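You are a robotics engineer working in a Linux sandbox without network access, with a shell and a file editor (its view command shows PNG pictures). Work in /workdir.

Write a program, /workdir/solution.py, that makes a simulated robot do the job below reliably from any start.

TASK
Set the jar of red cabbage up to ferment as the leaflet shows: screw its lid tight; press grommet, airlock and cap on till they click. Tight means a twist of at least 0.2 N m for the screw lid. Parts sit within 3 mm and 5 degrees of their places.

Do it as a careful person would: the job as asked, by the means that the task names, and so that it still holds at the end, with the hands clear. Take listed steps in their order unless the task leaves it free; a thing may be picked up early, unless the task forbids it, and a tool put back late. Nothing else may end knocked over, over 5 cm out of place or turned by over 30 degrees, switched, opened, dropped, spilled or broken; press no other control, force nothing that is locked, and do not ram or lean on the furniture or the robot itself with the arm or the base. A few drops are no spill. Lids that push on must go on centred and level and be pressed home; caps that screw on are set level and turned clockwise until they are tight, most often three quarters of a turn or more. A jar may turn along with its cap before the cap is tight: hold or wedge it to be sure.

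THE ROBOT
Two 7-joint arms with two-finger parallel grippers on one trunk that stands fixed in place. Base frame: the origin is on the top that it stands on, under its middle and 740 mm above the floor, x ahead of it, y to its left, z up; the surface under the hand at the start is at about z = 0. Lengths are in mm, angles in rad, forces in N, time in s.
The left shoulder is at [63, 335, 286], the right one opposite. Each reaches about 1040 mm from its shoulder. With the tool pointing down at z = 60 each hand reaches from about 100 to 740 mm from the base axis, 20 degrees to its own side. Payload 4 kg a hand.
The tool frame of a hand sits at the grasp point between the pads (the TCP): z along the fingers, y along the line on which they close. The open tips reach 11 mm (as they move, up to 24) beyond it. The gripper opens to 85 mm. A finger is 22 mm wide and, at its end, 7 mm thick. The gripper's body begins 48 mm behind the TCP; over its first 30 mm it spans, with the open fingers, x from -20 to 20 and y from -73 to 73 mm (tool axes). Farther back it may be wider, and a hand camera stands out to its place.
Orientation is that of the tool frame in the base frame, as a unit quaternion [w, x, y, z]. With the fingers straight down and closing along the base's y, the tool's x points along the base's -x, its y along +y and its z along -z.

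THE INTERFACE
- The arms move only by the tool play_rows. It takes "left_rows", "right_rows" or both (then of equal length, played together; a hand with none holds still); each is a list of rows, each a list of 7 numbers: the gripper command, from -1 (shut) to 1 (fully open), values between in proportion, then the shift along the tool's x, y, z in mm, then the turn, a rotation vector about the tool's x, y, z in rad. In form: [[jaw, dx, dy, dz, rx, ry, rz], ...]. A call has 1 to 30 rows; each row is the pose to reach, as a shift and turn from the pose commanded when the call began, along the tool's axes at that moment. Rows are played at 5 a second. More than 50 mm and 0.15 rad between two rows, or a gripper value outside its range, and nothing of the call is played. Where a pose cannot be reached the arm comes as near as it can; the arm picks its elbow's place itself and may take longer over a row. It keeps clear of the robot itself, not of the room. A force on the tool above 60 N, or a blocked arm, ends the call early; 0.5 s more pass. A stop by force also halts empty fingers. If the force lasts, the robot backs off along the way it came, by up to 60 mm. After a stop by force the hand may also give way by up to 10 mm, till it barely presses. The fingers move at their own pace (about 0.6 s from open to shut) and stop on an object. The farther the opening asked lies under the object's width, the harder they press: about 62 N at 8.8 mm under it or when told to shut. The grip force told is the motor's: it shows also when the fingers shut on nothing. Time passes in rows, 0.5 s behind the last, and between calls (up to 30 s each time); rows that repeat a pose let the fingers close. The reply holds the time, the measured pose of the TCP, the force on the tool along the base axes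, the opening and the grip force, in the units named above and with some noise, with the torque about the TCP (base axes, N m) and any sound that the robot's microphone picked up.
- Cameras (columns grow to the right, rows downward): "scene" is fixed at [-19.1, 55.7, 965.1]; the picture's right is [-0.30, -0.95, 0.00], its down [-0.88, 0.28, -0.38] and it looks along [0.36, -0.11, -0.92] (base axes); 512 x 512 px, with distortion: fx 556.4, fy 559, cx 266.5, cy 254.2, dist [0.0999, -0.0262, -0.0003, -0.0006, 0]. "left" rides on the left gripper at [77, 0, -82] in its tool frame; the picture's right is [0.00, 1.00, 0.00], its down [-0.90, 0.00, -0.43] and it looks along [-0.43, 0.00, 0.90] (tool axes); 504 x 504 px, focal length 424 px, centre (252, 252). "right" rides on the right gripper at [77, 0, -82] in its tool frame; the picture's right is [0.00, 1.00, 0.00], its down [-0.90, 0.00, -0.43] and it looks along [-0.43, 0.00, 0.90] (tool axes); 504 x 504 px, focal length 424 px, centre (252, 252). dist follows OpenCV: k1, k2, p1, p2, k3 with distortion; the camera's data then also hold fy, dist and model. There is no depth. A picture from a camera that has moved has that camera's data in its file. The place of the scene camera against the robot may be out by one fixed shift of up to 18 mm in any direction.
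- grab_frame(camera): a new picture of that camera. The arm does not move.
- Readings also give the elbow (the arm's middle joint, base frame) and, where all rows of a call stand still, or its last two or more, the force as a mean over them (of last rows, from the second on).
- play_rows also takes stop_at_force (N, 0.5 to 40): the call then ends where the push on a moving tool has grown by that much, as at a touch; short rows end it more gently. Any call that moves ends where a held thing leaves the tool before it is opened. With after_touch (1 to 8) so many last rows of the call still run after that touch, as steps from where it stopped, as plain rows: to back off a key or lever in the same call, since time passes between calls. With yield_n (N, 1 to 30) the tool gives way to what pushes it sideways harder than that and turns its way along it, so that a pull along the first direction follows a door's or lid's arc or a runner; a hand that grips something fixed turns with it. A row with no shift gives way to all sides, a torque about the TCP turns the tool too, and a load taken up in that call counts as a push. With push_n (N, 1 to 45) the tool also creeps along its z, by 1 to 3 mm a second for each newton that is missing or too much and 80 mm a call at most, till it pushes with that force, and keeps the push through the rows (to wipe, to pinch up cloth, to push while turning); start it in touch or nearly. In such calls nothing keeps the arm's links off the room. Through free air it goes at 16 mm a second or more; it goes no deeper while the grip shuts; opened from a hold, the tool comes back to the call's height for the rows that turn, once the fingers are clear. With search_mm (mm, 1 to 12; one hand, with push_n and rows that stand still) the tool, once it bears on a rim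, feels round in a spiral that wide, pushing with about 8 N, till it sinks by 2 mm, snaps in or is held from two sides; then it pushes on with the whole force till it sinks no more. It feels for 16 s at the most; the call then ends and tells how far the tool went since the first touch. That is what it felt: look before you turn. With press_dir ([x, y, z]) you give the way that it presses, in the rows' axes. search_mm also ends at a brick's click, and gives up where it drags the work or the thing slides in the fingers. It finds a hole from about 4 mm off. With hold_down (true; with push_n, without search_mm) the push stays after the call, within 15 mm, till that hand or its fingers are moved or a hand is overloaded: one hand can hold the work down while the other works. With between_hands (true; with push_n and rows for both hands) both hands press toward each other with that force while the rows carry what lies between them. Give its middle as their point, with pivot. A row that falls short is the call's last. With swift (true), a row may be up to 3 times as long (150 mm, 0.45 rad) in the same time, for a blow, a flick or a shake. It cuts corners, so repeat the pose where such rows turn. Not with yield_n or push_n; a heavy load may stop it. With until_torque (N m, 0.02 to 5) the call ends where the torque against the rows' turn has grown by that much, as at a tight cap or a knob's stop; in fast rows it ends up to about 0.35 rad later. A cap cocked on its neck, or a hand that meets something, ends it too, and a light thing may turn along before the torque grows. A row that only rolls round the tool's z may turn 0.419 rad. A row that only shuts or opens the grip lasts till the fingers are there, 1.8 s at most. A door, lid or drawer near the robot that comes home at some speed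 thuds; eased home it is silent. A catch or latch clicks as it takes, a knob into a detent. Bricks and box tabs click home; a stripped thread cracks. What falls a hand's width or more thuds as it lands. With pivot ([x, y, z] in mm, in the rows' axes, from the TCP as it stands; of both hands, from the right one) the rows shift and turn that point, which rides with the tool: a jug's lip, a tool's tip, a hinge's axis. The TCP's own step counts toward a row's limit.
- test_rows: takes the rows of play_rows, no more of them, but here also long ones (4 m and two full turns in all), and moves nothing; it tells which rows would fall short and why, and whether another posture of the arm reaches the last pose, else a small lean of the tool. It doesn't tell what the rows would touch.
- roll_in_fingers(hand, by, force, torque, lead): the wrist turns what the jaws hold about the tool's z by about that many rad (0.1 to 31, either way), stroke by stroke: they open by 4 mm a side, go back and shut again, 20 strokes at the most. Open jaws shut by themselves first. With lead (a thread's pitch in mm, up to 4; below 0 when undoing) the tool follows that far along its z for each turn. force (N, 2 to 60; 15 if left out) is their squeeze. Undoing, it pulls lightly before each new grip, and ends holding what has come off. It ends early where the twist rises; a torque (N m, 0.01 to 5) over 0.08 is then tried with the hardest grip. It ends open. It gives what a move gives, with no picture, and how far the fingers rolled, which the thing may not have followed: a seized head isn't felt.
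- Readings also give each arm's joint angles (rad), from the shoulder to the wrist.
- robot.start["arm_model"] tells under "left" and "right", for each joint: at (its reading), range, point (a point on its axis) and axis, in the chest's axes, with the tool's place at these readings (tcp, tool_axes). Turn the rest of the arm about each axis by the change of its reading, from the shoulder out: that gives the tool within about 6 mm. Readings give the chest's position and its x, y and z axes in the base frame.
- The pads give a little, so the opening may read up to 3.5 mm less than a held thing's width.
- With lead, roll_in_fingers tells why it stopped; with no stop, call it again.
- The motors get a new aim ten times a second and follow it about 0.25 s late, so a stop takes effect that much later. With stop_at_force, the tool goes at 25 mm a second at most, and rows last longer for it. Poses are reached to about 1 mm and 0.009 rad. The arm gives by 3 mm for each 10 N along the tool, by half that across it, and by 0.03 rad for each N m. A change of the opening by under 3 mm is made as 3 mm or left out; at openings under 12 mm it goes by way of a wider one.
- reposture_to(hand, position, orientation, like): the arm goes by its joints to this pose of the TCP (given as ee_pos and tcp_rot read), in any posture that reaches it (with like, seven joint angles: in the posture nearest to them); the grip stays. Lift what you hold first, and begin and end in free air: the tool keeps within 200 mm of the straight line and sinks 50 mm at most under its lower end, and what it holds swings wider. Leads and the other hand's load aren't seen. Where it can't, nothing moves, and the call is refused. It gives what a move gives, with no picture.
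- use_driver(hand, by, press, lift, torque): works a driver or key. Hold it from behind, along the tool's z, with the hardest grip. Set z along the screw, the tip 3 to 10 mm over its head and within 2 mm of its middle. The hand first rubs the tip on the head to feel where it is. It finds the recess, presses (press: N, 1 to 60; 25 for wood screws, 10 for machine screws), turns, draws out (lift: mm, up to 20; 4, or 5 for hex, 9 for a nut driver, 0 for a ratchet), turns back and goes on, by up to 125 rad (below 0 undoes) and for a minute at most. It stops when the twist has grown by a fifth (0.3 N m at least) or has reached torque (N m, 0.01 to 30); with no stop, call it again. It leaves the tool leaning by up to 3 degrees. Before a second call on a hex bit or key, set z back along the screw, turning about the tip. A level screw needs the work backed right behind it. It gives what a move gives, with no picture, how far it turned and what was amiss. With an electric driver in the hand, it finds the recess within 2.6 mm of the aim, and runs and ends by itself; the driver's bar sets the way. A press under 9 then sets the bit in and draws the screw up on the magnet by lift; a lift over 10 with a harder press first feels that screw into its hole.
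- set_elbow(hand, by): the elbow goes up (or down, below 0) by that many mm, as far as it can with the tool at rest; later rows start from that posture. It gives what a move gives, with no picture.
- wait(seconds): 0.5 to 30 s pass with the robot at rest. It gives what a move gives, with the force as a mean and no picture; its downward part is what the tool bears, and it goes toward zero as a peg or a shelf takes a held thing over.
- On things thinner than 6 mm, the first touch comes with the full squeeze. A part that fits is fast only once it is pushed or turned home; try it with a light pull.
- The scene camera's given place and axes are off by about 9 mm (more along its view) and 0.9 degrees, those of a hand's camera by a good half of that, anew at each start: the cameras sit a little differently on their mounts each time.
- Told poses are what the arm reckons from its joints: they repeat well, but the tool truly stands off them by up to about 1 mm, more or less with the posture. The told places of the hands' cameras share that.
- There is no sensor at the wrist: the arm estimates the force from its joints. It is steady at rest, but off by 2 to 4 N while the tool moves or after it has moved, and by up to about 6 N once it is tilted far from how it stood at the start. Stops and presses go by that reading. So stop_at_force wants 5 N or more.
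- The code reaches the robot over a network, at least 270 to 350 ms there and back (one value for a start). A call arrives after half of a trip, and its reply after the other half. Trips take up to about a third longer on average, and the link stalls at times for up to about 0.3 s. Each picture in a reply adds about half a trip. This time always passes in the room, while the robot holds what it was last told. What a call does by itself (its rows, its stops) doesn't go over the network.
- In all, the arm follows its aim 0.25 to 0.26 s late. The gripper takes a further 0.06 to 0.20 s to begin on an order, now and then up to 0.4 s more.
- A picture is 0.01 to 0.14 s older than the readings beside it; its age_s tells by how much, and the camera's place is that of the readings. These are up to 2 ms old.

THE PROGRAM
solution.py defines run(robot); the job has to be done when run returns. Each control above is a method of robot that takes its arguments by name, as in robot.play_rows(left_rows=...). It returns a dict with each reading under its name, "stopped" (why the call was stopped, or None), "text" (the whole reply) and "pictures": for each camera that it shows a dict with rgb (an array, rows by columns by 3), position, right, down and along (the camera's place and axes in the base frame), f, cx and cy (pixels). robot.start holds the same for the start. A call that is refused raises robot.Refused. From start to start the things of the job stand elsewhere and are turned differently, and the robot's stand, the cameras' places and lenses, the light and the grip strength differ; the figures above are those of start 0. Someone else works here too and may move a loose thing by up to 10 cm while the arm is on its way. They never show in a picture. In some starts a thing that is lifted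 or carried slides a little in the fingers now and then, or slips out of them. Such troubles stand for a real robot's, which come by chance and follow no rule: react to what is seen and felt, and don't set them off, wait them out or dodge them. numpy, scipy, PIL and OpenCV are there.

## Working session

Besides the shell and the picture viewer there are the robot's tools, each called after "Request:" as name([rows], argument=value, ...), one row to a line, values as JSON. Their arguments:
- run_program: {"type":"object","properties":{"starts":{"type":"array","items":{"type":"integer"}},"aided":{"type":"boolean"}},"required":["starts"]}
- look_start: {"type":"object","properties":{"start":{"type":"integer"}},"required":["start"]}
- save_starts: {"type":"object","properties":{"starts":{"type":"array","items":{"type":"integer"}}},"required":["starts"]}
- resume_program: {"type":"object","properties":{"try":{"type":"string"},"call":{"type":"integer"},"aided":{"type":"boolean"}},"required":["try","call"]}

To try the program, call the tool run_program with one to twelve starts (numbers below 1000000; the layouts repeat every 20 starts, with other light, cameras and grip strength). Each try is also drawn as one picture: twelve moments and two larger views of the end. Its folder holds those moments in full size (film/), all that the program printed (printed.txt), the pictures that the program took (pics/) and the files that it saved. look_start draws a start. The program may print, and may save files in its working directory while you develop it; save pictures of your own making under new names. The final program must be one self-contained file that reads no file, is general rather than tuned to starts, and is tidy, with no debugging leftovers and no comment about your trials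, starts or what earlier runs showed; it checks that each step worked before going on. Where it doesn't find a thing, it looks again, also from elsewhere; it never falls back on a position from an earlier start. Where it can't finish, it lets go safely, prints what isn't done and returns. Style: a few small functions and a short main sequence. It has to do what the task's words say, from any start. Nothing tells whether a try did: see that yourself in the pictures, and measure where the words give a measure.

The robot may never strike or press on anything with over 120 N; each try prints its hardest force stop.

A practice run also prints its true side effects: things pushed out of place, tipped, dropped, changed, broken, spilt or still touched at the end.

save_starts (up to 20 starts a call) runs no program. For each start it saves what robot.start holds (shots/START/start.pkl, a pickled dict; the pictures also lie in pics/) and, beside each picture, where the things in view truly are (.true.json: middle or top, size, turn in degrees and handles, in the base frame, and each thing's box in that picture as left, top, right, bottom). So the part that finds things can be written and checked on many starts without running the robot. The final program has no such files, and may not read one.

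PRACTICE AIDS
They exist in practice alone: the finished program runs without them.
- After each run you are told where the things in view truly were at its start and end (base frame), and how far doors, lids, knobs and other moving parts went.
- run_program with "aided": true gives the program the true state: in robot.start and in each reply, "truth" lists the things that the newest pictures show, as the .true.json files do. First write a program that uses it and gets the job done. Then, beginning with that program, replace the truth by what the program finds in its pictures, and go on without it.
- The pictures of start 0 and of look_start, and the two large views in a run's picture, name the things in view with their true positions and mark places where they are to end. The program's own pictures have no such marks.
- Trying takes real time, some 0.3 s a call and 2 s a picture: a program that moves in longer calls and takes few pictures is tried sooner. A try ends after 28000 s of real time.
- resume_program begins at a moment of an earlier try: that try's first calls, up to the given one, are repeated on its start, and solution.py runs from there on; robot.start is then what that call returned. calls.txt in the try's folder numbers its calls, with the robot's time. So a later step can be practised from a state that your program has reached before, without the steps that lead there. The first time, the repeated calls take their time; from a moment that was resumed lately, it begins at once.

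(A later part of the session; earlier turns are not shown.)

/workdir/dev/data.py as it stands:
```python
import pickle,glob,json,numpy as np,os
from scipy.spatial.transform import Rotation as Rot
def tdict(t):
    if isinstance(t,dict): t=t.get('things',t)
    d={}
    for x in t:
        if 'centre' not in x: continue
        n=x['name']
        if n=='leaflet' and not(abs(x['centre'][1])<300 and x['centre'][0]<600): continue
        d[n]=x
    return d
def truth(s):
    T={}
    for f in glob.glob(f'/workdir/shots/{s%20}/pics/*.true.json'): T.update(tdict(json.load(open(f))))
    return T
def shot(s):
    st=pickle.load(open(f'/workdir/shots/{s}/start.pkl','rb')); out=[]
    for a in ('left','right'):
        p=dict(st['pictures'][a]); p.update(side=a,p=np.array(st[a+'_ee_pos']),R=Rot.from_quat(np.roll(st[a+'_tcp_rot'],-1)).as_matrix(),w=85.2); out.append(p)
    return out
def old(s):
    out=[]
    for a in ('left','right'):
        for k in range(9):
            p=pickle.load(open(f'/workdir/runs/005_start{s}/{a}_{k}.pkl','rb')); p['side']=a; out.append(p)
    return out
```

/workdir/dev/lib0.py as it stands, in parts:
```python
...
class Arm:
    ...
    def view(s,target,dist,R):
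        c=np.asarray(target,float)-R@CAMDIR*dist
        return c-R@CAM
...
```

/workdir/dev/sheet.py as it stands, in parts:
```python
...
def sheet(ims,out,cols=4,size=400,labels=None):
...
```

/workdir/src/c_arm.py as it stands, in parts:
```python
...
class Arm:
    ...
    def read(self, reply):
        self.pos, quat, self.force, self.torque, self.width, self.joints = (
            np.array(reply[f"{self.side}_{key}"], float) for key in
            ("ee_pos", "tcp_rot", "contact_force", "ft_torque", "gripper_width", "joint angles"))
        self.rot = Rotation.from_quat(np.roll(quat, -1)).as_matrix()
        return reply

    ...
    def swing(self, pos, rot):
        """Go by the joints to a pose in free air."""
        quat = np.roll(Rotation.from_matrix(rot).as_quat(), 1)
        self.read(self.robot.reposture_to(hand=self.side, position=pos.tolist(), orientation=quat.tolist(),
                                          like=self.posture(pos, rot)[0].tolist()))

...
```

View /workdir/tmp/m.png

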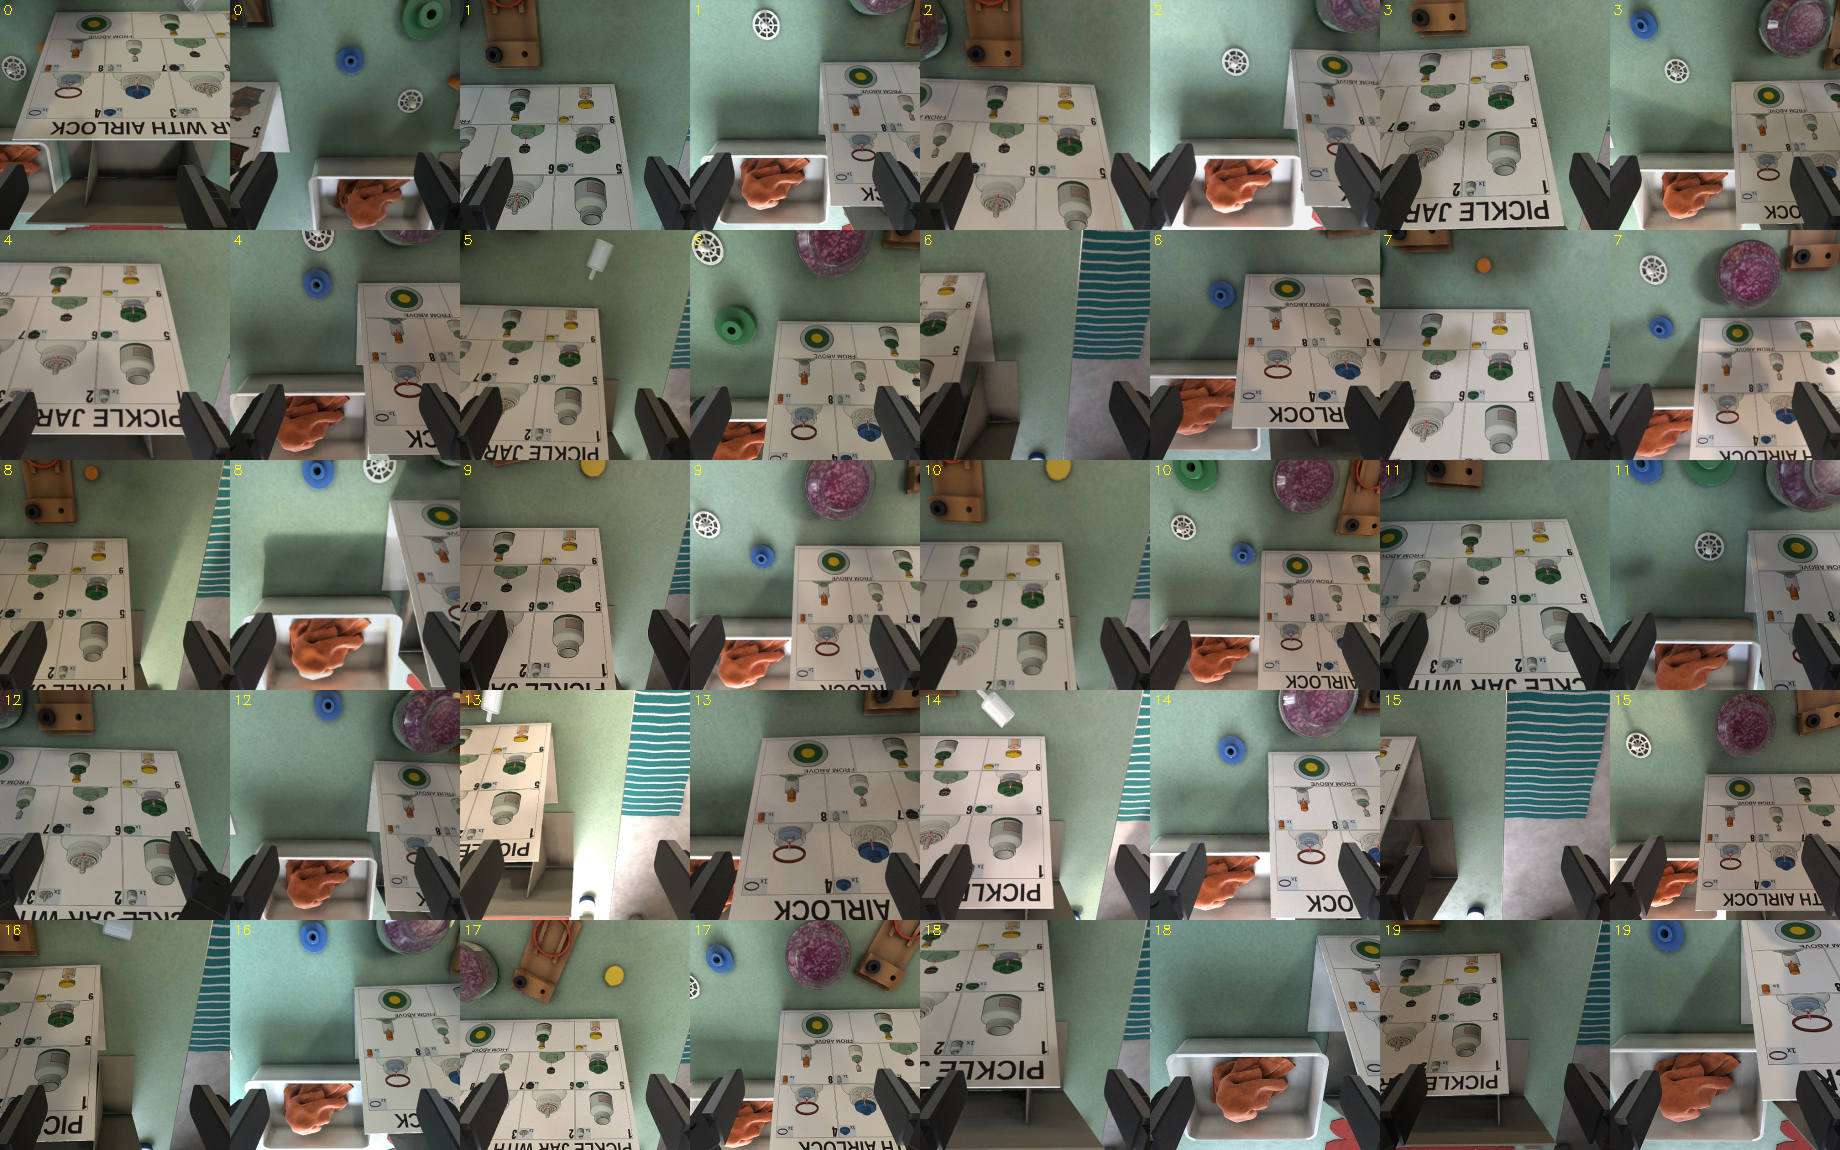

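```bash
cd /workdir && cat > src/a_geom.py <<'E'
"""Set a jar of red cabbage up to ferment: grid, weight, ring, lid, grommet, airlock, float, cap.

Lengths are in mm, angles in rad and forces in N. A pose is a 4 x 4 matrix, in the base frame
unless said otherwise. A part's own z is its axis, pointing up as it sits on the jar.
"""
from dataclasses import dataclass

import cv2
import numpy as np
from scipy.spatial.transform import Rotation

UP = np.array([0.0, 0.0, 1.0])
inverse = np.linalg.inv
length = np.linalg.norm


class Trouble(Exception):
    """A step did not work out."""


# ---------------------------------------------------------------- geometry

def pose(x=0.0, y=0.0, z=0.0, rx=0.0, ry=0.0, rz=0.0):
    """A shift and a rotation vector as a pose."""
    matrix = np.eye(4)
    matrix[:3, :3] = Rotation.from_rotvec([rx, ry, rz]).as_matrix()
    matrix[:3, 3] = x, y, z
    return matrix


def step_of(matrix):
    """A pose as a shift and a rotation vector."""
    return np.r_[matrix[:3, 3], Rotation.from_matrix(matrix[:3, :3]).as_rotvec()]


def apply(matrix, points):
    return points @ matrix[:3, :3].T + matrix[:3, 3]


def azimuth(vector):
    return np.arctan2(vector[1], vector[0])


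def pointing(place, yaw, lean=0.0):
    """Tool pose: fingers down, camera towards yaw; lean tips the wrist away from the camera's side."""
    return pose(*place, rz=yaw) @ pose(ry=-lean) @ pose(rx=np.pi)


def fingertip(opening):
    """How far the fingertips reach beyond the TCP."""
    return 0.92 * np.sqrt(57.15 ** 2 - (opening / 2 - 4.9) ** 2) - 28.6


class Solid:
    """A box about a pose's origin, or with two half sizes a cylinder about its z."""

    def __init__(self, where, *half):
        self.into, self.half = inverse(where), np.array(half, float)

    def distance(self, points):
        """Signed distance of points from the surface."""
        local = np.abs(apply(self.into, points))
        if len(self.half) == 2:
            local = np.stack([np.hypot(local[..., 0], local[..., 1]), local[..., 2]], -1)
        gap = local - self.half
        return length(np.maximum(gap, 0), axis=-1) + np.minimum(gap.max(-1), 0)

E
cat > src/b_vision.py <<'E'

# ---------------------------------------------------------------- shapes

@dataclass(frozen=True)
class Round:
    """Cylinders (radius, from z, to z) on one axis; one of no height is just a rim."""
    cylinders: tuple
    clear: bool = False

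    def solids(self, where):
        return [Solid(where @ pose(z=(low + high) / 2), radius, (high - low) / 2)
                for radius, low, high in self.cylinders if high > low]

    def outline(self, eye):
        """Points on the edges that face the eye, and the edges' directions."""
        points, tangents = [], []
        for radius, low, high in self.cylinders:
            angles = np.linspace(0, 2 * np.pi, int(16 + 1.5 * radius), endpoint=False)
            out = np.column_stack([np.cos(angles), np.sin(angles), 0 * angles])
            for z, open_face in {low: eye[2] < low, high: eye[2] > high}.items():
                seen = out[(out @ eye > radius) | open_face | self.clear]
                points.append(radius * seen + z * UP)
                tangents.append(np.cross(UP, seen))
            if length(eye[:2]) > radius:
                heights = np.arange(low + 2, high - 1, 2.5)[:, None] * UP
                for angle in azimuth(eye) + np.array([-1, 1]) * np.arccos(radius / length(eye[:2])):
                    points.append(heights + radius * np.array([np.cos(angle), np.sin(angle), 0]))
                    tangents.append(0 * heights + UP)
        return np.vstack(points), np.vstack(tangents)


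@dataclass(frozen=True)
class Lines:
    """Straight edges, each given by its two ends."""
    edges: tuple
    clear: bool = True

    def outline(self, eye):
        starts, ends = np.array(self.edges, float).transpose(1, 0, 2)
        shares = np.linspace(0.1, 0.9, 16)[:, None, None]
        tangents = (ends - starts) / length(ends - starts, axis=1, keepdims=True)
        return (starts + shares * (ends - starts)).reshape(-1, 3), np.tile(tangents, (16, 1))


def finger_solids(tool, opening):
    tip = fingertip(opening)
    return [Solid(tool @ pose(0, side * (opening / 2 + thick / 2), tip - behind), wide, thick / 2, long)
            for side in (-1, 1) for wide, thick, behind, long in ((11, 7, 19, 19), (11, 22, 45, 30))]


# ---------------------------------------------------------------- vision

def edge_field(image):
    """At each pixel, cos and sin of twice the edge's direction, scaled to about 1 on a clean edge."""
    dx, dy = (np.atleast_3d(cv2.Sobel(image, cv2.CV_32F, *order, scale=0.125)) for order in ((1, 0), (0, 1)))
    xx, yy, xy = (dx * dx).sum(2), (dy * dy).sum(2), (dx * dy).sum(2)
    around = cv2.GaussianBlur(xx + yy, (0, 0), 2.0)
    return np.dstack([xx - yy, 2 * xy]) / (2 * around + 1.5e-3)[..., None]


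class View:
    """A picture of a hand's camera, with the place it was taken from."""

    def __init__(self, arm, picture):
        self.arm, self.opening = arm, arm.width
        self.told = np.eye(4)
        self.told[:3] = np.column_stack([picture[key] for key in ("right", "down", "along", "position")])
        self.told_mount = inverse(arm.pose) @ self.told
        self.focal, self.centre = picture["f"], np.array([picture["cx"], picture["cy"]])
        self.shades = np.log(cv2.GaussianBlur(np.float32(picture["rgb"]), (0, 0), 0.7) + 12)
        self.edges = edge_field(self.shades)

    @property
    def tool(self):
        return self.told @ inverse(self.arm.told_mount)

    @property
    def camera(self):
        return self.tool @ self.arm.mount

    def project(self, points):
        local = apply(inverse(self.camera), points)
        return self.centre + self.focal * local[..., :2] / np.maximum(local[..., 2:], 1.0)

    def sees(self, points, solids):
        """Which points are in the picture and not behind a solid."""
        pixels = self.project(points)
        seen = np.all((pixels > 3) & (pixels < np.array(self.shades.shape[1::-1]) - 4), axis=-1)
        rays = self.camera[:3, 3] - points[seen]
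        shares = np.r_[0.01, 0.02, np.arange(0.03, 0.9, 0.02)][:, None, None]
        free = np.ones(len(rays), bool)
        for solid in solids:
            free &= solid.distance(points[seen] + shares * rays).min(0) > -0.3
        seen[seen] = free
        return seen


def trace(shape, where, view, hiders):
    """The shape's visible outline in a view: pixels, edge directions and how the pixels follow the pose."""
    points, tangents = shape.outline(apply(inverse(where), view.camera[:3, 3]))
    solids = hiders(view) + ([] if shape.clear else shape.solids(where))
    seen = view.sees(apply(where, points), solids)
    points, tangents = points[seen], tangents[seen]
    pixels = view.project(apply(where, points))
    along = view.project(apply(where, points + 0.1 * tangents)) - pixels
    angle = 2 * np.arctan2(along[:, 0], -along[:, 1])
    slopes = [view.project(apply(where @ pose(*nudge), points)) - pixels for nudge in 1e-4 * np.eye(6)]
    return pixels, np.column_stack([np.cos(angle), np.sin(angle)]), np.array(slopes) * 1e4


def fit(shape, where, spread, views, hiders, edges=lambda view: view.edges, rounds=12):
    """Move a shape, within about spread along and round its own axes, till its outline lies on edges.

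    Gives its pose and the share of the outline that is borne out.
    """
    dice, spread = np.random.default_rng(0), np.array(spread, float)
    fields, mean, scatter = [edges(view) for view in views], np.zeros(6), np.diag(spread)
    for count in range(rounds):
        if count % 3 == 0:
            origin, traces = mean, [trace(shape, where @ pose(*mean), view, hiders) for view in views]
        total = sum(len(pixels) for pixels, _, _ in traces)
        if total < 20:
            return where, 0.0
        offsets = dice.normal(size=(1500 if count < 2 else 300, 6)) @ scatter
        scores = np.zeros(len(offsets))
        for field, (pixels, directions, slopes) in zip(fields, traces):
            if len(pixels):
                moves = np.tensordot(offsets, slopes, 1)
                blur = float(np.clip(0.15 * moves.std(), 0.01, 3.0))
                spots = np.float32(pixels + moves + np.tensordot(mean - origin, slopes, 1))
                found = cv2.remap(cv2.GaussianBlur(field, (0, 0), blur), spots, None, cv2.INTER_LINEAR)
                scores += np.einsum("kni,ni->k", found, directions) * np.hypot(1, blur) / total
        stray = np.sum(((mean + offsets) / (spread + 1e-9)) ** 2, axis=1)
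        best = offsets[np.argsort(0.002 * stray - scores)[:20]]
        mean = mean + best.mean(0)
        scatter = np.linalg.qr(np.vstack([(best - best.mean(0)) / np.sqrt(20), 0.3 * scatter]))[1]
    return where @ pose(*mean), float(scores.max())

E
cat > dev/vt.py <<'E'
import sys,time; sys.path.insert(0,'/workdir/dev')
from data import *; from sheet import *
for f in ('a_geom','b_vision'): exec(open(f'/workdir/src/{f}.py').read())
np.set_printoptions(suppress=True,precision=2,linewidth=160)
NOM=np.eye(4); a=np.arcsin(0.4305); NOM[:3]=np.column_stack([[0,1,0],[-np.cos(a),0,-np.sin(a)],[-np.sin(a),0,np.cos(a)],[77,0,-81.5]])
class FakeArm:
    def __init__(s): s.told_mount=NOM.copy(); s.mount=NOM.copy()
def views_of(P,arms=None):
    arms=arms or {'left':FakeArm(),'right':FakeArm()}; V=[]
    for p in P:
        A=arms[p['side']]; A.width=float(p['w']); A.pose=np.eye(4); A.pose[:3,:3]=p['R']; A.pose[:3,3]=p['p']
        v=View(A,p); v.rgb=p['rgb']; v.truth=tdict(p['truth']) if p.get('truth') else {}; V.append(v)
    return V,arms
def draw(view,items,crop=None,k=3,gamma=0.7):
    im=(255*(view.rgb/255)**gamma).astype(np.uint8); im=cv2.resize(im,None,fx=k,fy=k,interpolation=cv2.INTER_CUBIC); allp=[]
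    for shape,where,hid in items:
        px=trace(shape,where,view,hid)[0]; allp.append(px)
        for q in px: cv2.circle(im,tuple(np.round((q+0.5)*k-0.5).astype(int)),1,(255,0,255) if k<5 else (255,255,0),-1)
    allp=np.vstack(allp)
    if crop and len(allp):
        c=(allp.min(0)+allp.max(0))/2*k; h=int((allp.max(0)-allp.min(0)).max()/2*k*crop)+10
        im=cv2.getRectSubPix(im,(2*h,2*h),(float(c[0]),float(c[1])))
    return im
fing=lambda v: finger_solids(v.tool,v.opening)
none=lambda v: []
E
cat > tmp/t1.py <<'E'
exec(open('/workdir/dev/vt.py').read())
import copy
def pads(yi=42.6,y1=44.0,yo=49.6,tip=11,base=-26.5,x=11):
    E=[]
    for s in (-1,1):
        E+=[((-x,s*yi,tip-2),(-x,s*yi,base+5)),((-x+2,s*yi,tip),(x-2,s*yi,tip)),((x,s*yi,tip),(x,s*yo,tip)),((x,s*y1,tip),(x,s*y1,base)),((x,s*yo,tip),(x,s*yo,base)),((x,s*y1,base),(x,s*yo,base))]
    return Lines(tuple(E))
def calib(V,shape):
    A=V[0].arm; A.mount=NOM.copy(); v=copy.copy(V[0]); v.edges=np.median([u.edges for u in V],0)
    mid=pose(z=-5); sh=Lines(tuple(tuple(np.array(e)-[0,0,-5]) for e in shape.edges))
    T,sc=fit(sh,v.tool@mid,[4,4,4,.01,.01,.01],[v],none,rounds=20)
    A.mount=mid@inverse(T)@v.camera
    return v,sc
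if __name__=='__main__':
    ims=[]
    for P in (pickle.load(open('runs/018_start0/survey.pkl','rb')),old(0),old(9),old(19)):
        V,arms=views_of(P)
        for a in arms.values():
            t=time.time(); v,sc=calib([u for u in V if u.arm is a][:6],pads()); print(step_of(inverse(NOM)@a.mount)*[1,1,1,57.3,57.3,57.3],round(sc,2),round(time.time()-t,2))
            im=draw(v,[(pads(),v.tool,none)]); ims+=[im[900:,:612],im[900:,900:]]
    sheet(ims[:8],'tmp/m.png',4,450)
E
python3 tmp/t1.py
```

```text
[ 6.67 -5.93  5.89  0.36  0.5   0.53] 0.72 0.12
[ 0.58  0.08 -1.7   0.06 -0.4  -0.07] 0.77 0.11
[ 6.88 -5.43  6.29 -0.33 -0.1  -1.13] 0.64 0.1
[ 0.89 -0.14 -1.62 -0.09 -0.52 -0.  ] 0.77 0.09
[-2.47  2.01  2.32 -0.08  0.41  0.12] 0.87 0.12
[ 3.5  -0.46  5.23 -0.21  0.43 -0.27] 0.78 0.12
[-1.96  4.97 -1.41  0.    0.7   0.2 ] 0.82 0.09
[-1.42  0.6  -3.51 -0.08 -0.38 -0.04] 0.85 0.1
```

View /workdir/tmp/m.png

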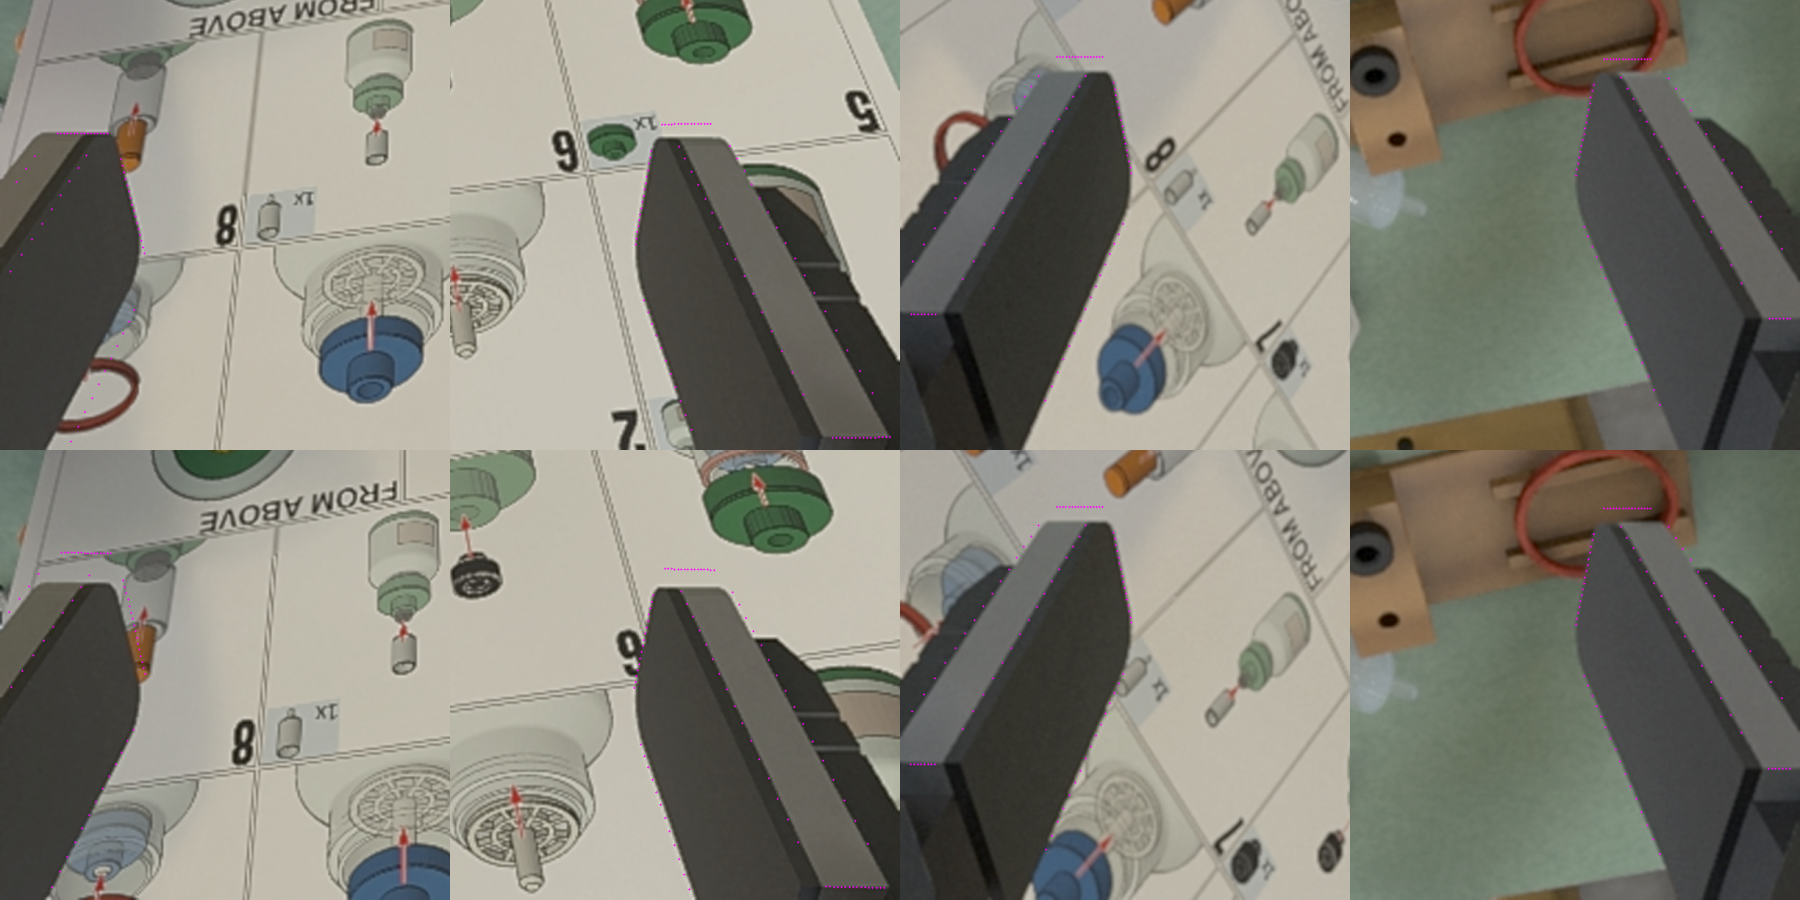

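```bash
cd /workdir && cat >> dev/vt.py <<'E'
from scipy.optimize import least_squares
def peaks(field,px,dirs,r):
    """sub-pixel offset (along normal) of best edge within r px; returns normals, offsets, strength"""
    ang=np.arctan2(dirs[:,1],dirs[:,0])/2; n=np.column_stack([np.cos(ang),np.sin(ang)]); t=np.arange(-r-1,r+1.01,0.25)
    S=np.einsum('kni,ni->kn',cv2.remap(field,np.float32(px+t[:,None,None]*n),None,cv2.INTER_CUBIC),dirs)
    S=cv2.GaussianBlur(S,(1,7),0,sigmaY=1.5)
    k=(S*np.exp(-0.5*(t/(r*1.0))**2)[:,None])[4:-4].argmax(0)+4; i=np.arange(len(k))
    w=np.clip(np.array([S[k+d,i]-0.5*S[k,i] for d in range(-4,5)]),0,None)+1e-9
    off=t[k]+0.25*(w*np.arange(-4,5)[:,None]).sum(0)/w.sum(0)
    return n,off,S[k,i]
E
cat > tmp/t2.py <<'E'
exec(open('/workdir/dev/vt.py').read())
import copy
def pads(g):
    yi,y1,yo,tip,base,x,xf,tip2=g
    E=[]
    for s in (-1,1):
        E+=[((-xf,s*yi,tip-3),(-xf,s*yi,base+5)),((-x+3,s*yi,tip),(x-3,s*yi,tip)),((x,s*y1,tip2),(x,s*yo,tip2)),((x,s*y1,tip-2),(x,s*y1,base)),((x,s*yo,tip-2),(x,s*yo,base)),((x,s*y1,base),(x,s*yo,base))]
    return Lines(tuple(E))
g=np.array([42.6,44.2,49.8,11,-26.5,11,11,9.0])
cams=[]
for P in [pickle.load(open('runs/018_start0/survey.pkl','rb')),old(9),old(19)]+[shot(s) for s in range(1,19) if s!=9]:
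    V,arms=views_of(P)
    for a in arms.values():
        U=[u for u in V if u.arm is a]; v=copy.copy(U[0]); v.edges=np.median([u.edges for u in U],0); v.told=NOM.copy(); cams.append(v)
def cal(v,g):
    A=v.arm; A.mount=NOM.copy(); T,sc=fit(pads(g),np.eye(4),[4,4,4,.01,.01,.01],[v],none,rounds=20); A.mount=inverse(T)@NOM; return sc
for outer in range(2):
    sc=np.array([cal(v,g) for v in cams]); print(sc)
    use=[v for v,s in zip(cams,sc) if s>0.62]
    for r in (3,2,1.5):
        obs=[]
        for v in use:
            pts,_=pads(g).outline(0); seen=v.sees(pts,[]); px,d,_=trace(pads(g),np.eye(4),v,none); n,off,s=peaks(v.edges,px,d,r)
            obs.append((seen,n,(n*px).sum(1)+off,np.clip(s,0,1)*(s>0.3)))
        def res(x):
            pts,_=pads(x[:8]).outline(0); out=[(x[0]-42.6)*100,(x[5]-x[6])*30]
            for i,(v,(seen,n,c,w)) in enumerate(zip(use,obs)):
                e=x[8+6*i:14+6*i]; v.arm.mount=NOM@pose(*(e*[1,1,1,.001,.001,.001])); out+=[((n*v.project(pts[seen])).sum(1)-c)*w,e/[3.5,3.5,3.5,5,5,5]*0.8]
            return np.hstack(out)
        x0=np.r_[g,np.hstack([step_of(inverse(NOM)@v.arm.mount)*[1,1,1,1e3,1e3,1e3] for v in use])]
        o=least_squares(res,x0,loss='soft_l1',f_scale=0.5,max_nfev=8); res(o.x); g=o.x[:8]; print(g,np.median(np.abs(o.fun)))
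E=o.x[8:].reshape(-1,6); print(E.mean(0),E.std(0),len(E)); print(E[:6])
ims=[]
for v in cams[:4]:
    im=draw(v,[(pads(g),v.tool,none)]); ims+=[im[900:,:612],im[900:,900:]]
sheet(ims[:8],'tmp/m.png',4,450)
E
time python3 tmp/t2.py
```

```text
[0.78 0.82 0.86 0.83 0.85 0.83 0.83 0.76 0.7  0.76 0.8  0.79 0.67 0.84 0.86 0.84 0.77 0.49 0.82 0.78 0.92 0.76 0.81 0.79 0.74 0.77 0.72 0.74 0.9  0.78 0.77
 0.82 0.93 0.94 0.87 0.89 0.84 0.87 0.74 0.83]
[ 42.61  44.62  49.8   11.16 -25.94  10.45  10.54   9.35] 0.2892954532378553
[ 42.63  44.58  49.79  11.06 -25.94  10.63  10.42   9.  ] 0.18643094423879347
[ 42.59  44.02  49.18  11.   -26.56  10.88  10.89   7.88] 0.18348466259367058
[1.14 1.03 1.24 1.09 1.18 1.2  1.29 1.13 1.08 1.01 1.19 1.13 0.87 1.13 1.15 1.1  1.   0.64 1.17 1.08 1.19 1.05 1.02 1.08 1.17 1.1  0.8  1.04 1.21 1.14 1.2
 1.15 1.21 1.14 1.29 1.23 1.3  1.15 1.08 1.16]
[ 42.59  44.27  49.44  10.23 -26.79  10.7   10.73   7.49] 0.11301371996893295
[ 42.6   44.25  49.42  10.33 -26.79  10.78  10.72   7.51] 0.10819920574752473
[ 42.6   44.17  49.33  10.32 -26.89  10.81  10.81   7.34] 0.10539291471656043
[-0.13  0.04  0.48  1.93  0.46 -0.06] [3.16 2.83 5.53 5.77 4.51 5.38] 40
[[ 8.33 -4.69  6.54  0.64 -6.74 -3.82]
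 [ 0.64 -0.43 -1.89 -8.39 -7.63 -1.57]
 [-2.35  2.08  1.73 -2.95  6.53  3.23]
 [ 3.76 -0.67  4.78 -9.34  5.6  -3.42]
 [-1.88  5.17 -2.03 -0.64 11.6   3.92]
 [-1.17  0.94 -4.16 -0.49 -8.56 -0.08]]
real	0m25.823s
user	0m35.481s
sys	0m0.582s
```

```bash
cd /workdir && cat >> dev/vt.py <<'E'
import copy
def pads(g=(42.6,44.2,49.35,10.5,-26.7,10.8,10.8,7.55)):
    yi,y1,yo,tip,base,x,xf,tip2=g
    E=[]
    for s in (-1,1):
        E+=[((-xf,s*yi,tip-3),(-xf,s*yi,base+5)),((-x+3,s*yi,tip),(x-3,s*yi,tip)),((x,s*y1,tip2),(x,s*yo,tip2)),((x,s*y1,tip-2),(x,s*y1,base)),((x,s*yo,tip-2),(x,s*yo,base)),((x,s*y1,base),(x,s*yo,base))]
    return Lines(tuple(E))
def calib(U,shape=None):
    A=U[0].arm; A.mount=NOM.copy(); v=copy.copy(U[0]); v.edges=np.median([u.edges for u in U if u.opening>84],0)
    T,sc=fit(shape or pads(),v.tool,[3.5,3.5,5,.005,.005,.005],[v],none,rounds=20); A.mount=inverse(T)@v.camera
    return sc
def load(P):
    V,arms=views_of(P)
    for a in arms.values():
        U=[u for u in V if u.arm is a]
        if U: a.sc=calib(U)
    return V,arms
def refine_dims(make,x0,items,free_pose=(0,1),rs=(4,3,2,1.5),hid=fing):
    """items: list of (views, pose). fits dims + pose params"""
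    x=np.array(x0,float); poses=[p for _,p in items]; k=len(free_pose)
    for r in rs:
        obs=[]
        for j,(vs,_) in enumerate(items):
            for v in vs:
                sh=make(x); px,d,sl=trace(sh,poses[j],v,hid)
                if len(px)<10: continue
                eye=apply(inverse(poses[j]),v.camera[:3,3]); pts,_=sh.outline(eye)
                seen=v.sees(apply(poses[j],pts),hid(v)+([] if sh.clear else sh.solids(poses[j]))); pts=pts[seen]
                n,off,s=peaks(v.edges,px,d,r); J=np.zeros((len(px),len(x)+k*len(items)))
                for i in range(len(x)):
                    x2=x.copy(); x2[i]+=1e-4; p2=make(x2).outline(eye)[0]
                    if len(p2)!=len(seen): x2[i]-=2e-4; p2=make(x2).outline(eye)[0]
                    if len(p2)==len(seen): J[:,i]=((v.project(apply(poses[j],p2[seen]))-px)*n).sum(1)/(x2[i]-x[i])
                for i,f in enumerate(free_pose): J[:,len(x)+k*j+i]=(sl[f]*n).sum(1)
                w=np.clip(s,0,1)*(s>0.2); obs.append((J*w[:,None],off*w))
        J=np.vstack([o[0] for o in obs]); b=np.hstack([o[1] for o in obs])
        o=least_squares(lambda d:np.r_[J@d-b,0.3*d],np.zeros(J.shape[1]),loss='soft_l1',f_scale=0.4).x
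        x=x+o[:len(x)]
        for j in range(len(items)):
            e=np.zeros(6); e[list(free_pose)]=o[len(x)+k*j:len(x)+k*j+k]; poses[j]=poses[j]@pose(*e)
    return x,poses
E
grep -n "left\|right\|L,\|R," runs/004_start2/solution.py | tail -8
cat > tmp/t3.py <<'E'
exec(open('/workdir/dev/vt.py').read())
P=[];names=[]
for n in 'grid weight jar lid ring grom cup float'.split():
    for k in ('top','side'):
        p=pickle.load(open(f'runs/004_start2/{n}_{k}.pkl','rb')); p.setdefault('w',85.2)
        if 'p' not in p:
            T=np.eye(4); T[:3]=np.column_stack([p[k2] for k2 in ("right","down","along","position")]); T=T@inverse(NOM); p['p']=T[:3,3]; p['R']=T[:3,:3]
        p['side']='right' if n in('grid','weight','jar','lid') else 'left'; p['truth']=None; P.append(p); names.append(n+'_'+k)
V,arms=load(P); D=dict(zip(names,V)); T=truth(2)
for a in arms.values(): print(a.sc,step_of(inverse(NOM)@a.mount)*[1,1,1,57.3,57.3,57.3])
ims=[]
def go(n,name,z,make,x0,keys=('top','side'),start=None,fp=(0,1,2)):
    vs=[D[n+'_'+k] for k in keys]; c=T[name]['centre']
    W,sc=fit(make(x0),pose(c[0],c[1],z) if start is None else start,[2,2,1,0,0,0] if start is None else [1,2,2,.1,0,0],vs,fing)
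    x,(W2,)=refine_dims(make,x0,[(vs,W)],fp); print(n,'sc %.2f'%sc,'err',W[:3,3]-[c[0],c[1],z],'dims',x,'err',W2[:3,3]-[c[0],c[1],z])
    for v in vs: ims.append(draw(v,[(make(x),W2,fing)],1.15,5))
if __name__=='__main__':
    go('grid','press grid',0,lambda x:Round(((x[0],0,x[1]),(x[2],x[1],x[1]),(x[3],x[1],28),(x[4],31,31))),[29,4,24,6,4])
    go('weight','stoneware weight',0,lambda x:Round(((x[0],0,x[1]),(x[2],x[1],25),(x[3],25,25))),[28,12,13,7.5])
    go('lid','screw lid',0,lambda x:Round(((x[0],0,x[1]),(x[2],x[1],44),(x[3],44,44))),[43,25,20,8.5])
    go('ring','sealing ring',16,lambda x:Round(((x[0],0,6.4),(x[1],6.4,6.4))),[38.3,34.3])
    go('grom','grommet',27,lambda x:Round(((x[0],x[1],18),(x[2],18,18))),[12.7,7,5])
    go('float','float',0,lambda x:Round(((x[0],0,x[1]),)),[11,34])
    sheet(ims,'tmp/m.png',4,450)
E
python3 tmp/t3.py
```

```text
82:    shot(L,'ring_top',c('sealing ring'),0.2,0,150)
83:    shot(L,'ring_side',c('sealing ring'),0.2,0.7,160)
84:    shot(L,'grom_top',c('grommet'),0.0,0,130)
85:    shot(L,'grom_side',c('grommet'),0.0,0.7,150)
86:    shot(L,'cup_top',c('airlock cup'),1.4,0,140)
87:    shot(L,'cup_side',c('airlock cup'),2.97,0.7,150)
88:    shot(L,'float_top',c('float'),2.97,0,140)
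89:    shot(L,'float_side',c('float'),2.97,0.6,160)
1.0862608557801678 [-4.38  0.5  -1.33  0.18 -0.07 -0.3 ]
1.091192340336619 [-0.4   5.57  0.12  0.03  0.11 -0.02]
grid sc 0.53 err [ 1.2  -0.48 -0.87] dims [28.82  3.59 23.67  6.17  3.7 ] err [ 0.88 -0.42 -0.39]
weight sc 0.52 err [ 0.94 -0.03 -3.  ] dims [27.58  9.34 11.39  6.37] err [0.   0.25 1.68]
lid sc 0.52 err [ 1.15 -0.36 -1.51] dims [42.06 24.27 19.91  8.14] err [ 1.23 -0.06 -1.19]
ring sc 0.62 err [ 0.43  0.13 -0.42] dims [38.33 33.84] err [ 0.56  0.15 -0.29]
grom sc 0.69 err [ 0.61  0.06 -1.08] dims [13.04  8.99  4.99] err [ 1.14  0.04 -1.69]
float sc 0.63 err [ 1.44 -0.25 -0.62] dims [10.61 32.17] err [ 1.9  -0.39  1.49]
```

View /workdir/tmp/m.png

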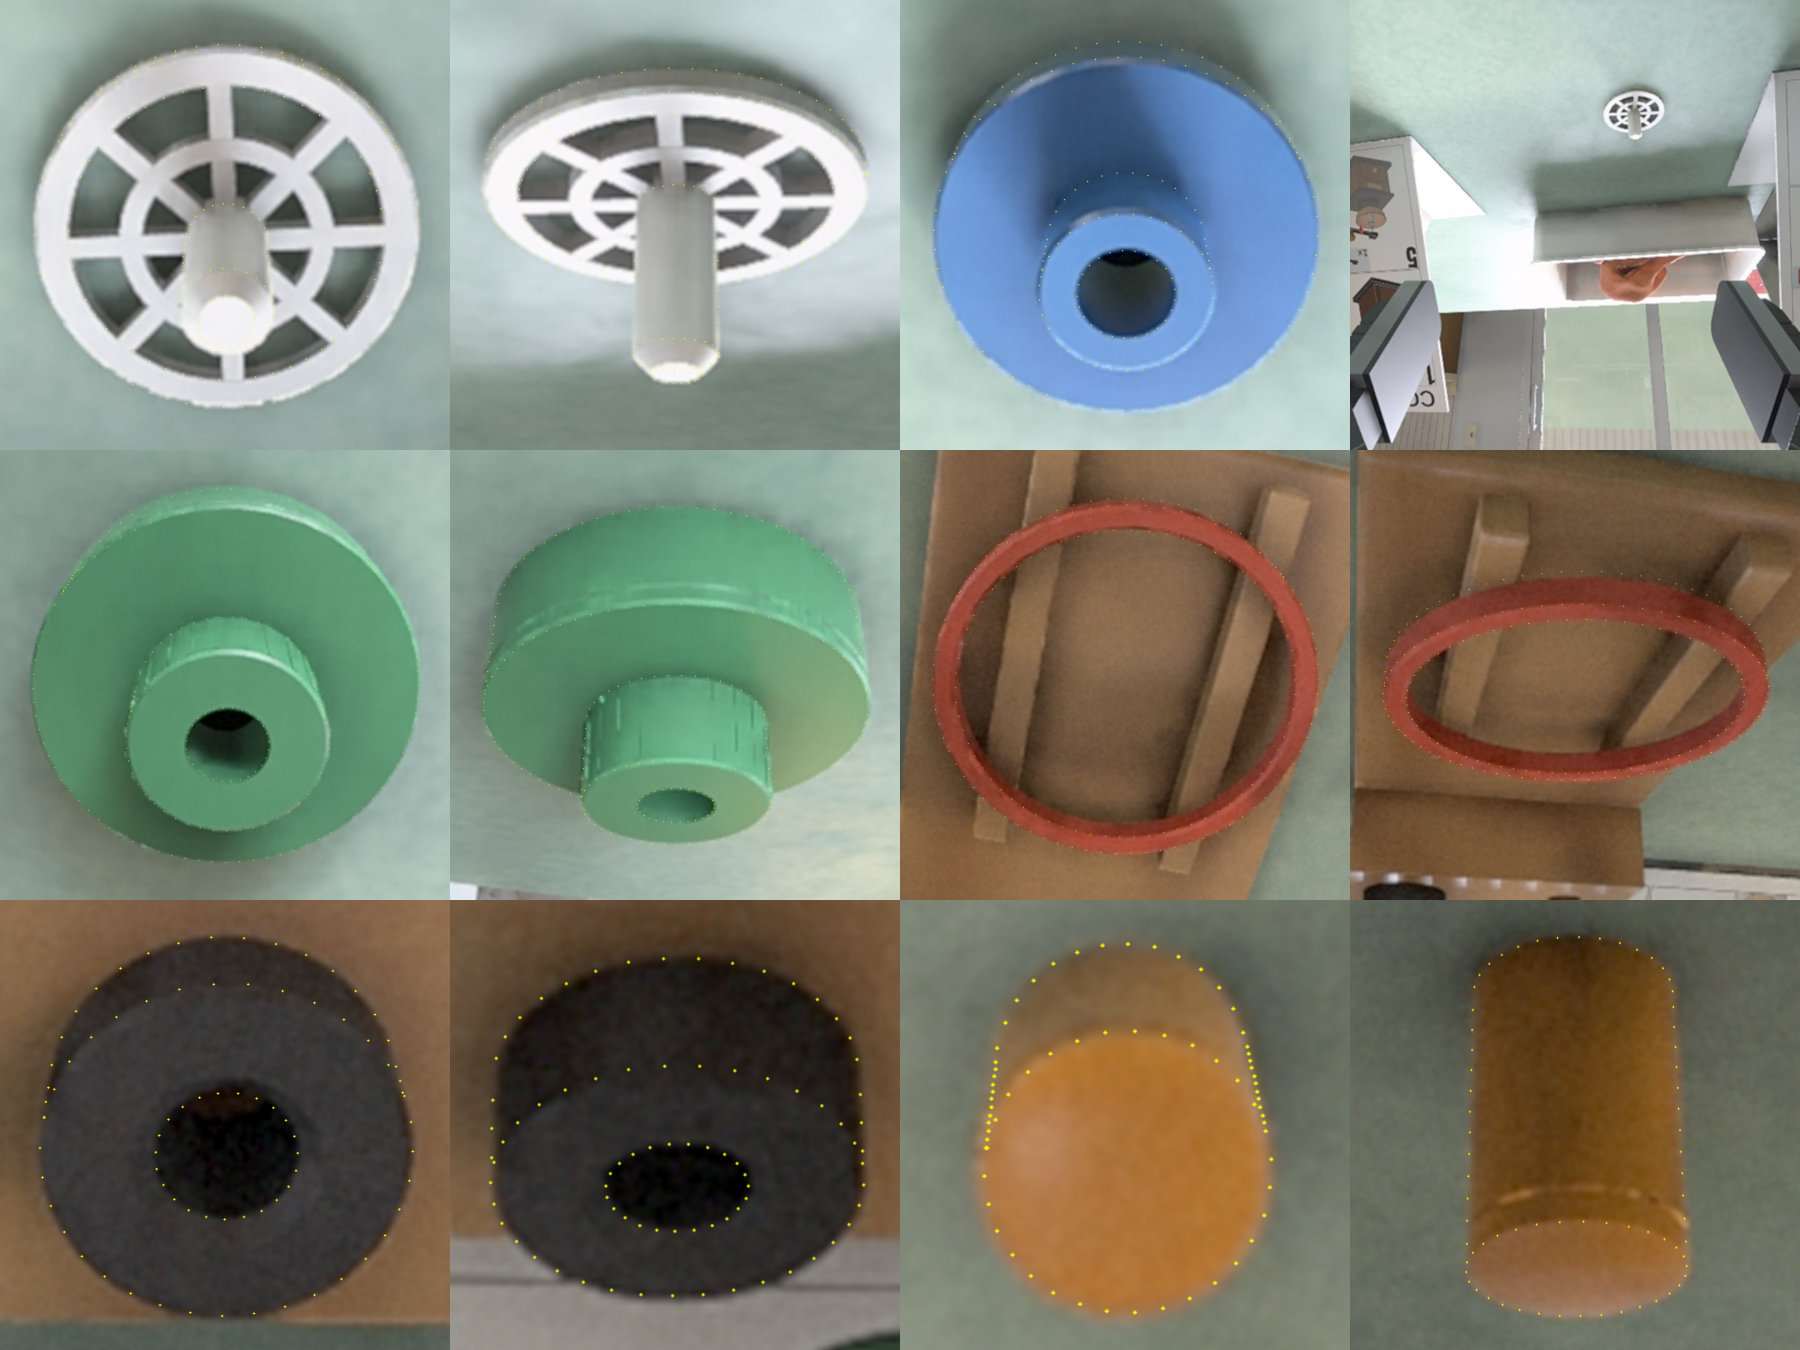

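```bash
cd /workdir && sed -i 's|self.shades = np.log(cv2.GaussianBlur(np.float32(picture\["rgb"\]), (0, 0), 0.7) + 12)|self.shades = cv2.GaussianBlur(np.log(np.float32(picture["rgb"]) + 16), (0, 0), 0.7)|' src/b_vision.py && cat > tmp/t4.py <<'E'
exec(open('/workdir/dev/vt.py').read())
spots={'jar of red cabbage':(20,105),'press grid':(26.5,4),'stoneware weight':(20,12),'sealing ring':(36,22.5),'screw lid':(32,25),'grommet':(9,45),'airlock cup':(6,18),'float':(5,34),'airlock cap':(12,15),'drying rest':(8,8),'table':None}
out={k:[] for k in spots}
sets=[(0,pickle.load(open('runs/018_start0/survey.pkl','rb'))),(9,old(9)),(19,old(19))]+[(s,shot(s)) for s in range(1,19)]
ang=np.linspace(0,6.28,24,endpoint=False)
for s,P in sets:
    V,arms=load(P); T=truth(s)
    obs=[Solid(pose(*T['jar of red cabbage']['centre']),58,70)]
    for v in V:
        for k,rz in spots.items():
            if k=='table':
                c=np.array(T['press grid']['centre']); pts=np.column_stack([c[0]+45*np.cos(ang),c[1]+45*np.sin(ang),0*ang])
            elif k in T:
                c=T[k]['centre']; pts=np.column_stack([c[0]+rz[0]*np.cos(ang),c[1]+rz[0]*np.sin(ang),0*ang+rz[1]])
            else: continue
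            seen=v.sees(pts,fing(v)+([] if 'jar' in k else obs))
            if seen.mean()<0.6: continue
            px=v.project(pts[seen]).round().astype(int); c=np.median(v.shades[px[:,1],px[:,0]],0); out[k].append([c[0]-c[1],c[2]-c[1],c.mean()])
for k,a in out.items():
    a=np.array(a); print('%-20s'%k,len(a),*['%s %s'%(n,np.percentile(a[:,i],[3,15,50,85,97])) for i,n in enumerate(('r-g','b-g','L'))])
E
python3 tmp/t4.py; cat > tmp/t5.py <<'E'
exec(open('/workdir/dev/vt.py').read())
V,arms=load(pickle.load(open('runs/018_start0/survey.pkl','rb')))
def plan(v,z,x0,y0,n,res):
    X,Y=np.meshgrid(x0+res*np.arange(n),y0-res*np.arange(n)); px=v.project(np.dstack([X,Y,0*X+z]))
    im=cv2.remap(v.rgb,np.float32(px),None,cv2.INTER_CUBIC); im=(255*(im/255)**0.7).astype(np.uint8)
    for k in range(0,n,int(20/res)): im[k,::4]=255; im[::4,k]=255
    return im
sheet([plan(V[3],34,120,220,880,0.25),plan(V[5],8,120,220,880,0.25)],'tmp/m.png',2,880)
E
python3 tmp/t5.py
```

```text
jar of red cabbage   40 r-g [0.1  0.16 0.38 0.56 0.59] b-g [0.02 0.06 0.18 0.26 0.34] L [4.09 4.18 4.33 4.56 4.97]
press grid           30 r-g [-0.03 -0.02 -0.01  0.01  0.03] b-g [-0.05 -0.05 -0.    0.01  0.01] L [4.94 5.07 5.27 5.58 5.59]
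stoneware weight     25 r-g [-0.43 -0.39 -0.35 -0.26 -0.17] b-g [0.26 0.34 0.4  0.42 0.44] L [4.3  4.37 4.62 4.85 5.1 ]
sealing ring         26 r-g [0.56 0.64 0.76 0.84 0.88] b-g [-0.3  -0.27 -0.25 -0.23 -0.2 ] L [4.04 4.08 4.17 4.33 4.43]
screw lid            21 r-g [-0.58 -0.55 -0.52 -0.47 -0.46] b-g [-0.39 -0.37 -0.35 -0.34 -0.32] L [4.17 4.23 4.36 4.49 4.53]
grommet              45 r-g [-0.01  0.01  0.03  0.07  0.07] b-g [-0.07 -0.05 -0.03  0.02  0.03] L [3.48 3.66 3.85 3.94 4.02]
airlock cup          25 r-g [-0.09 -0.08 -0.07 -0.01  0.01] b-g [-0.02 -0.01  0.02  0.06  0.07] L [4.92 4.99 5.16 5.34 5.56]
float                21 r-g [0.03 0.44 0.53 0.56 0.57] b-g [-0.96 -0.95 -0.82 -0.72 -0.04] L [4.28 4.35 4.45 4.63 4.86]
airlock cap          17 r-g [0.15 0.16 0.17 0.23 0.23] b-g [-1.3  -1.26 -1.14 -0.97 -0.81] L [4.19 4.23 4.6  4.74 4.85]
drying rest          38 r-g [0.22 0.24 0.31 0.36 0.46] b-g [-0.4  -0.37 -0.33 -0.28 -0.2 ] L [4.18 4.3  4.44 4.55 4.59]
table                28 r-g [-0.19 -0.18 -0.15 -0.12 -0.09] b-g [-0.14 -0.13 -0.08 -0.08 -0.06] L [4.66 4.73 4.97 5.24 5.28]
```

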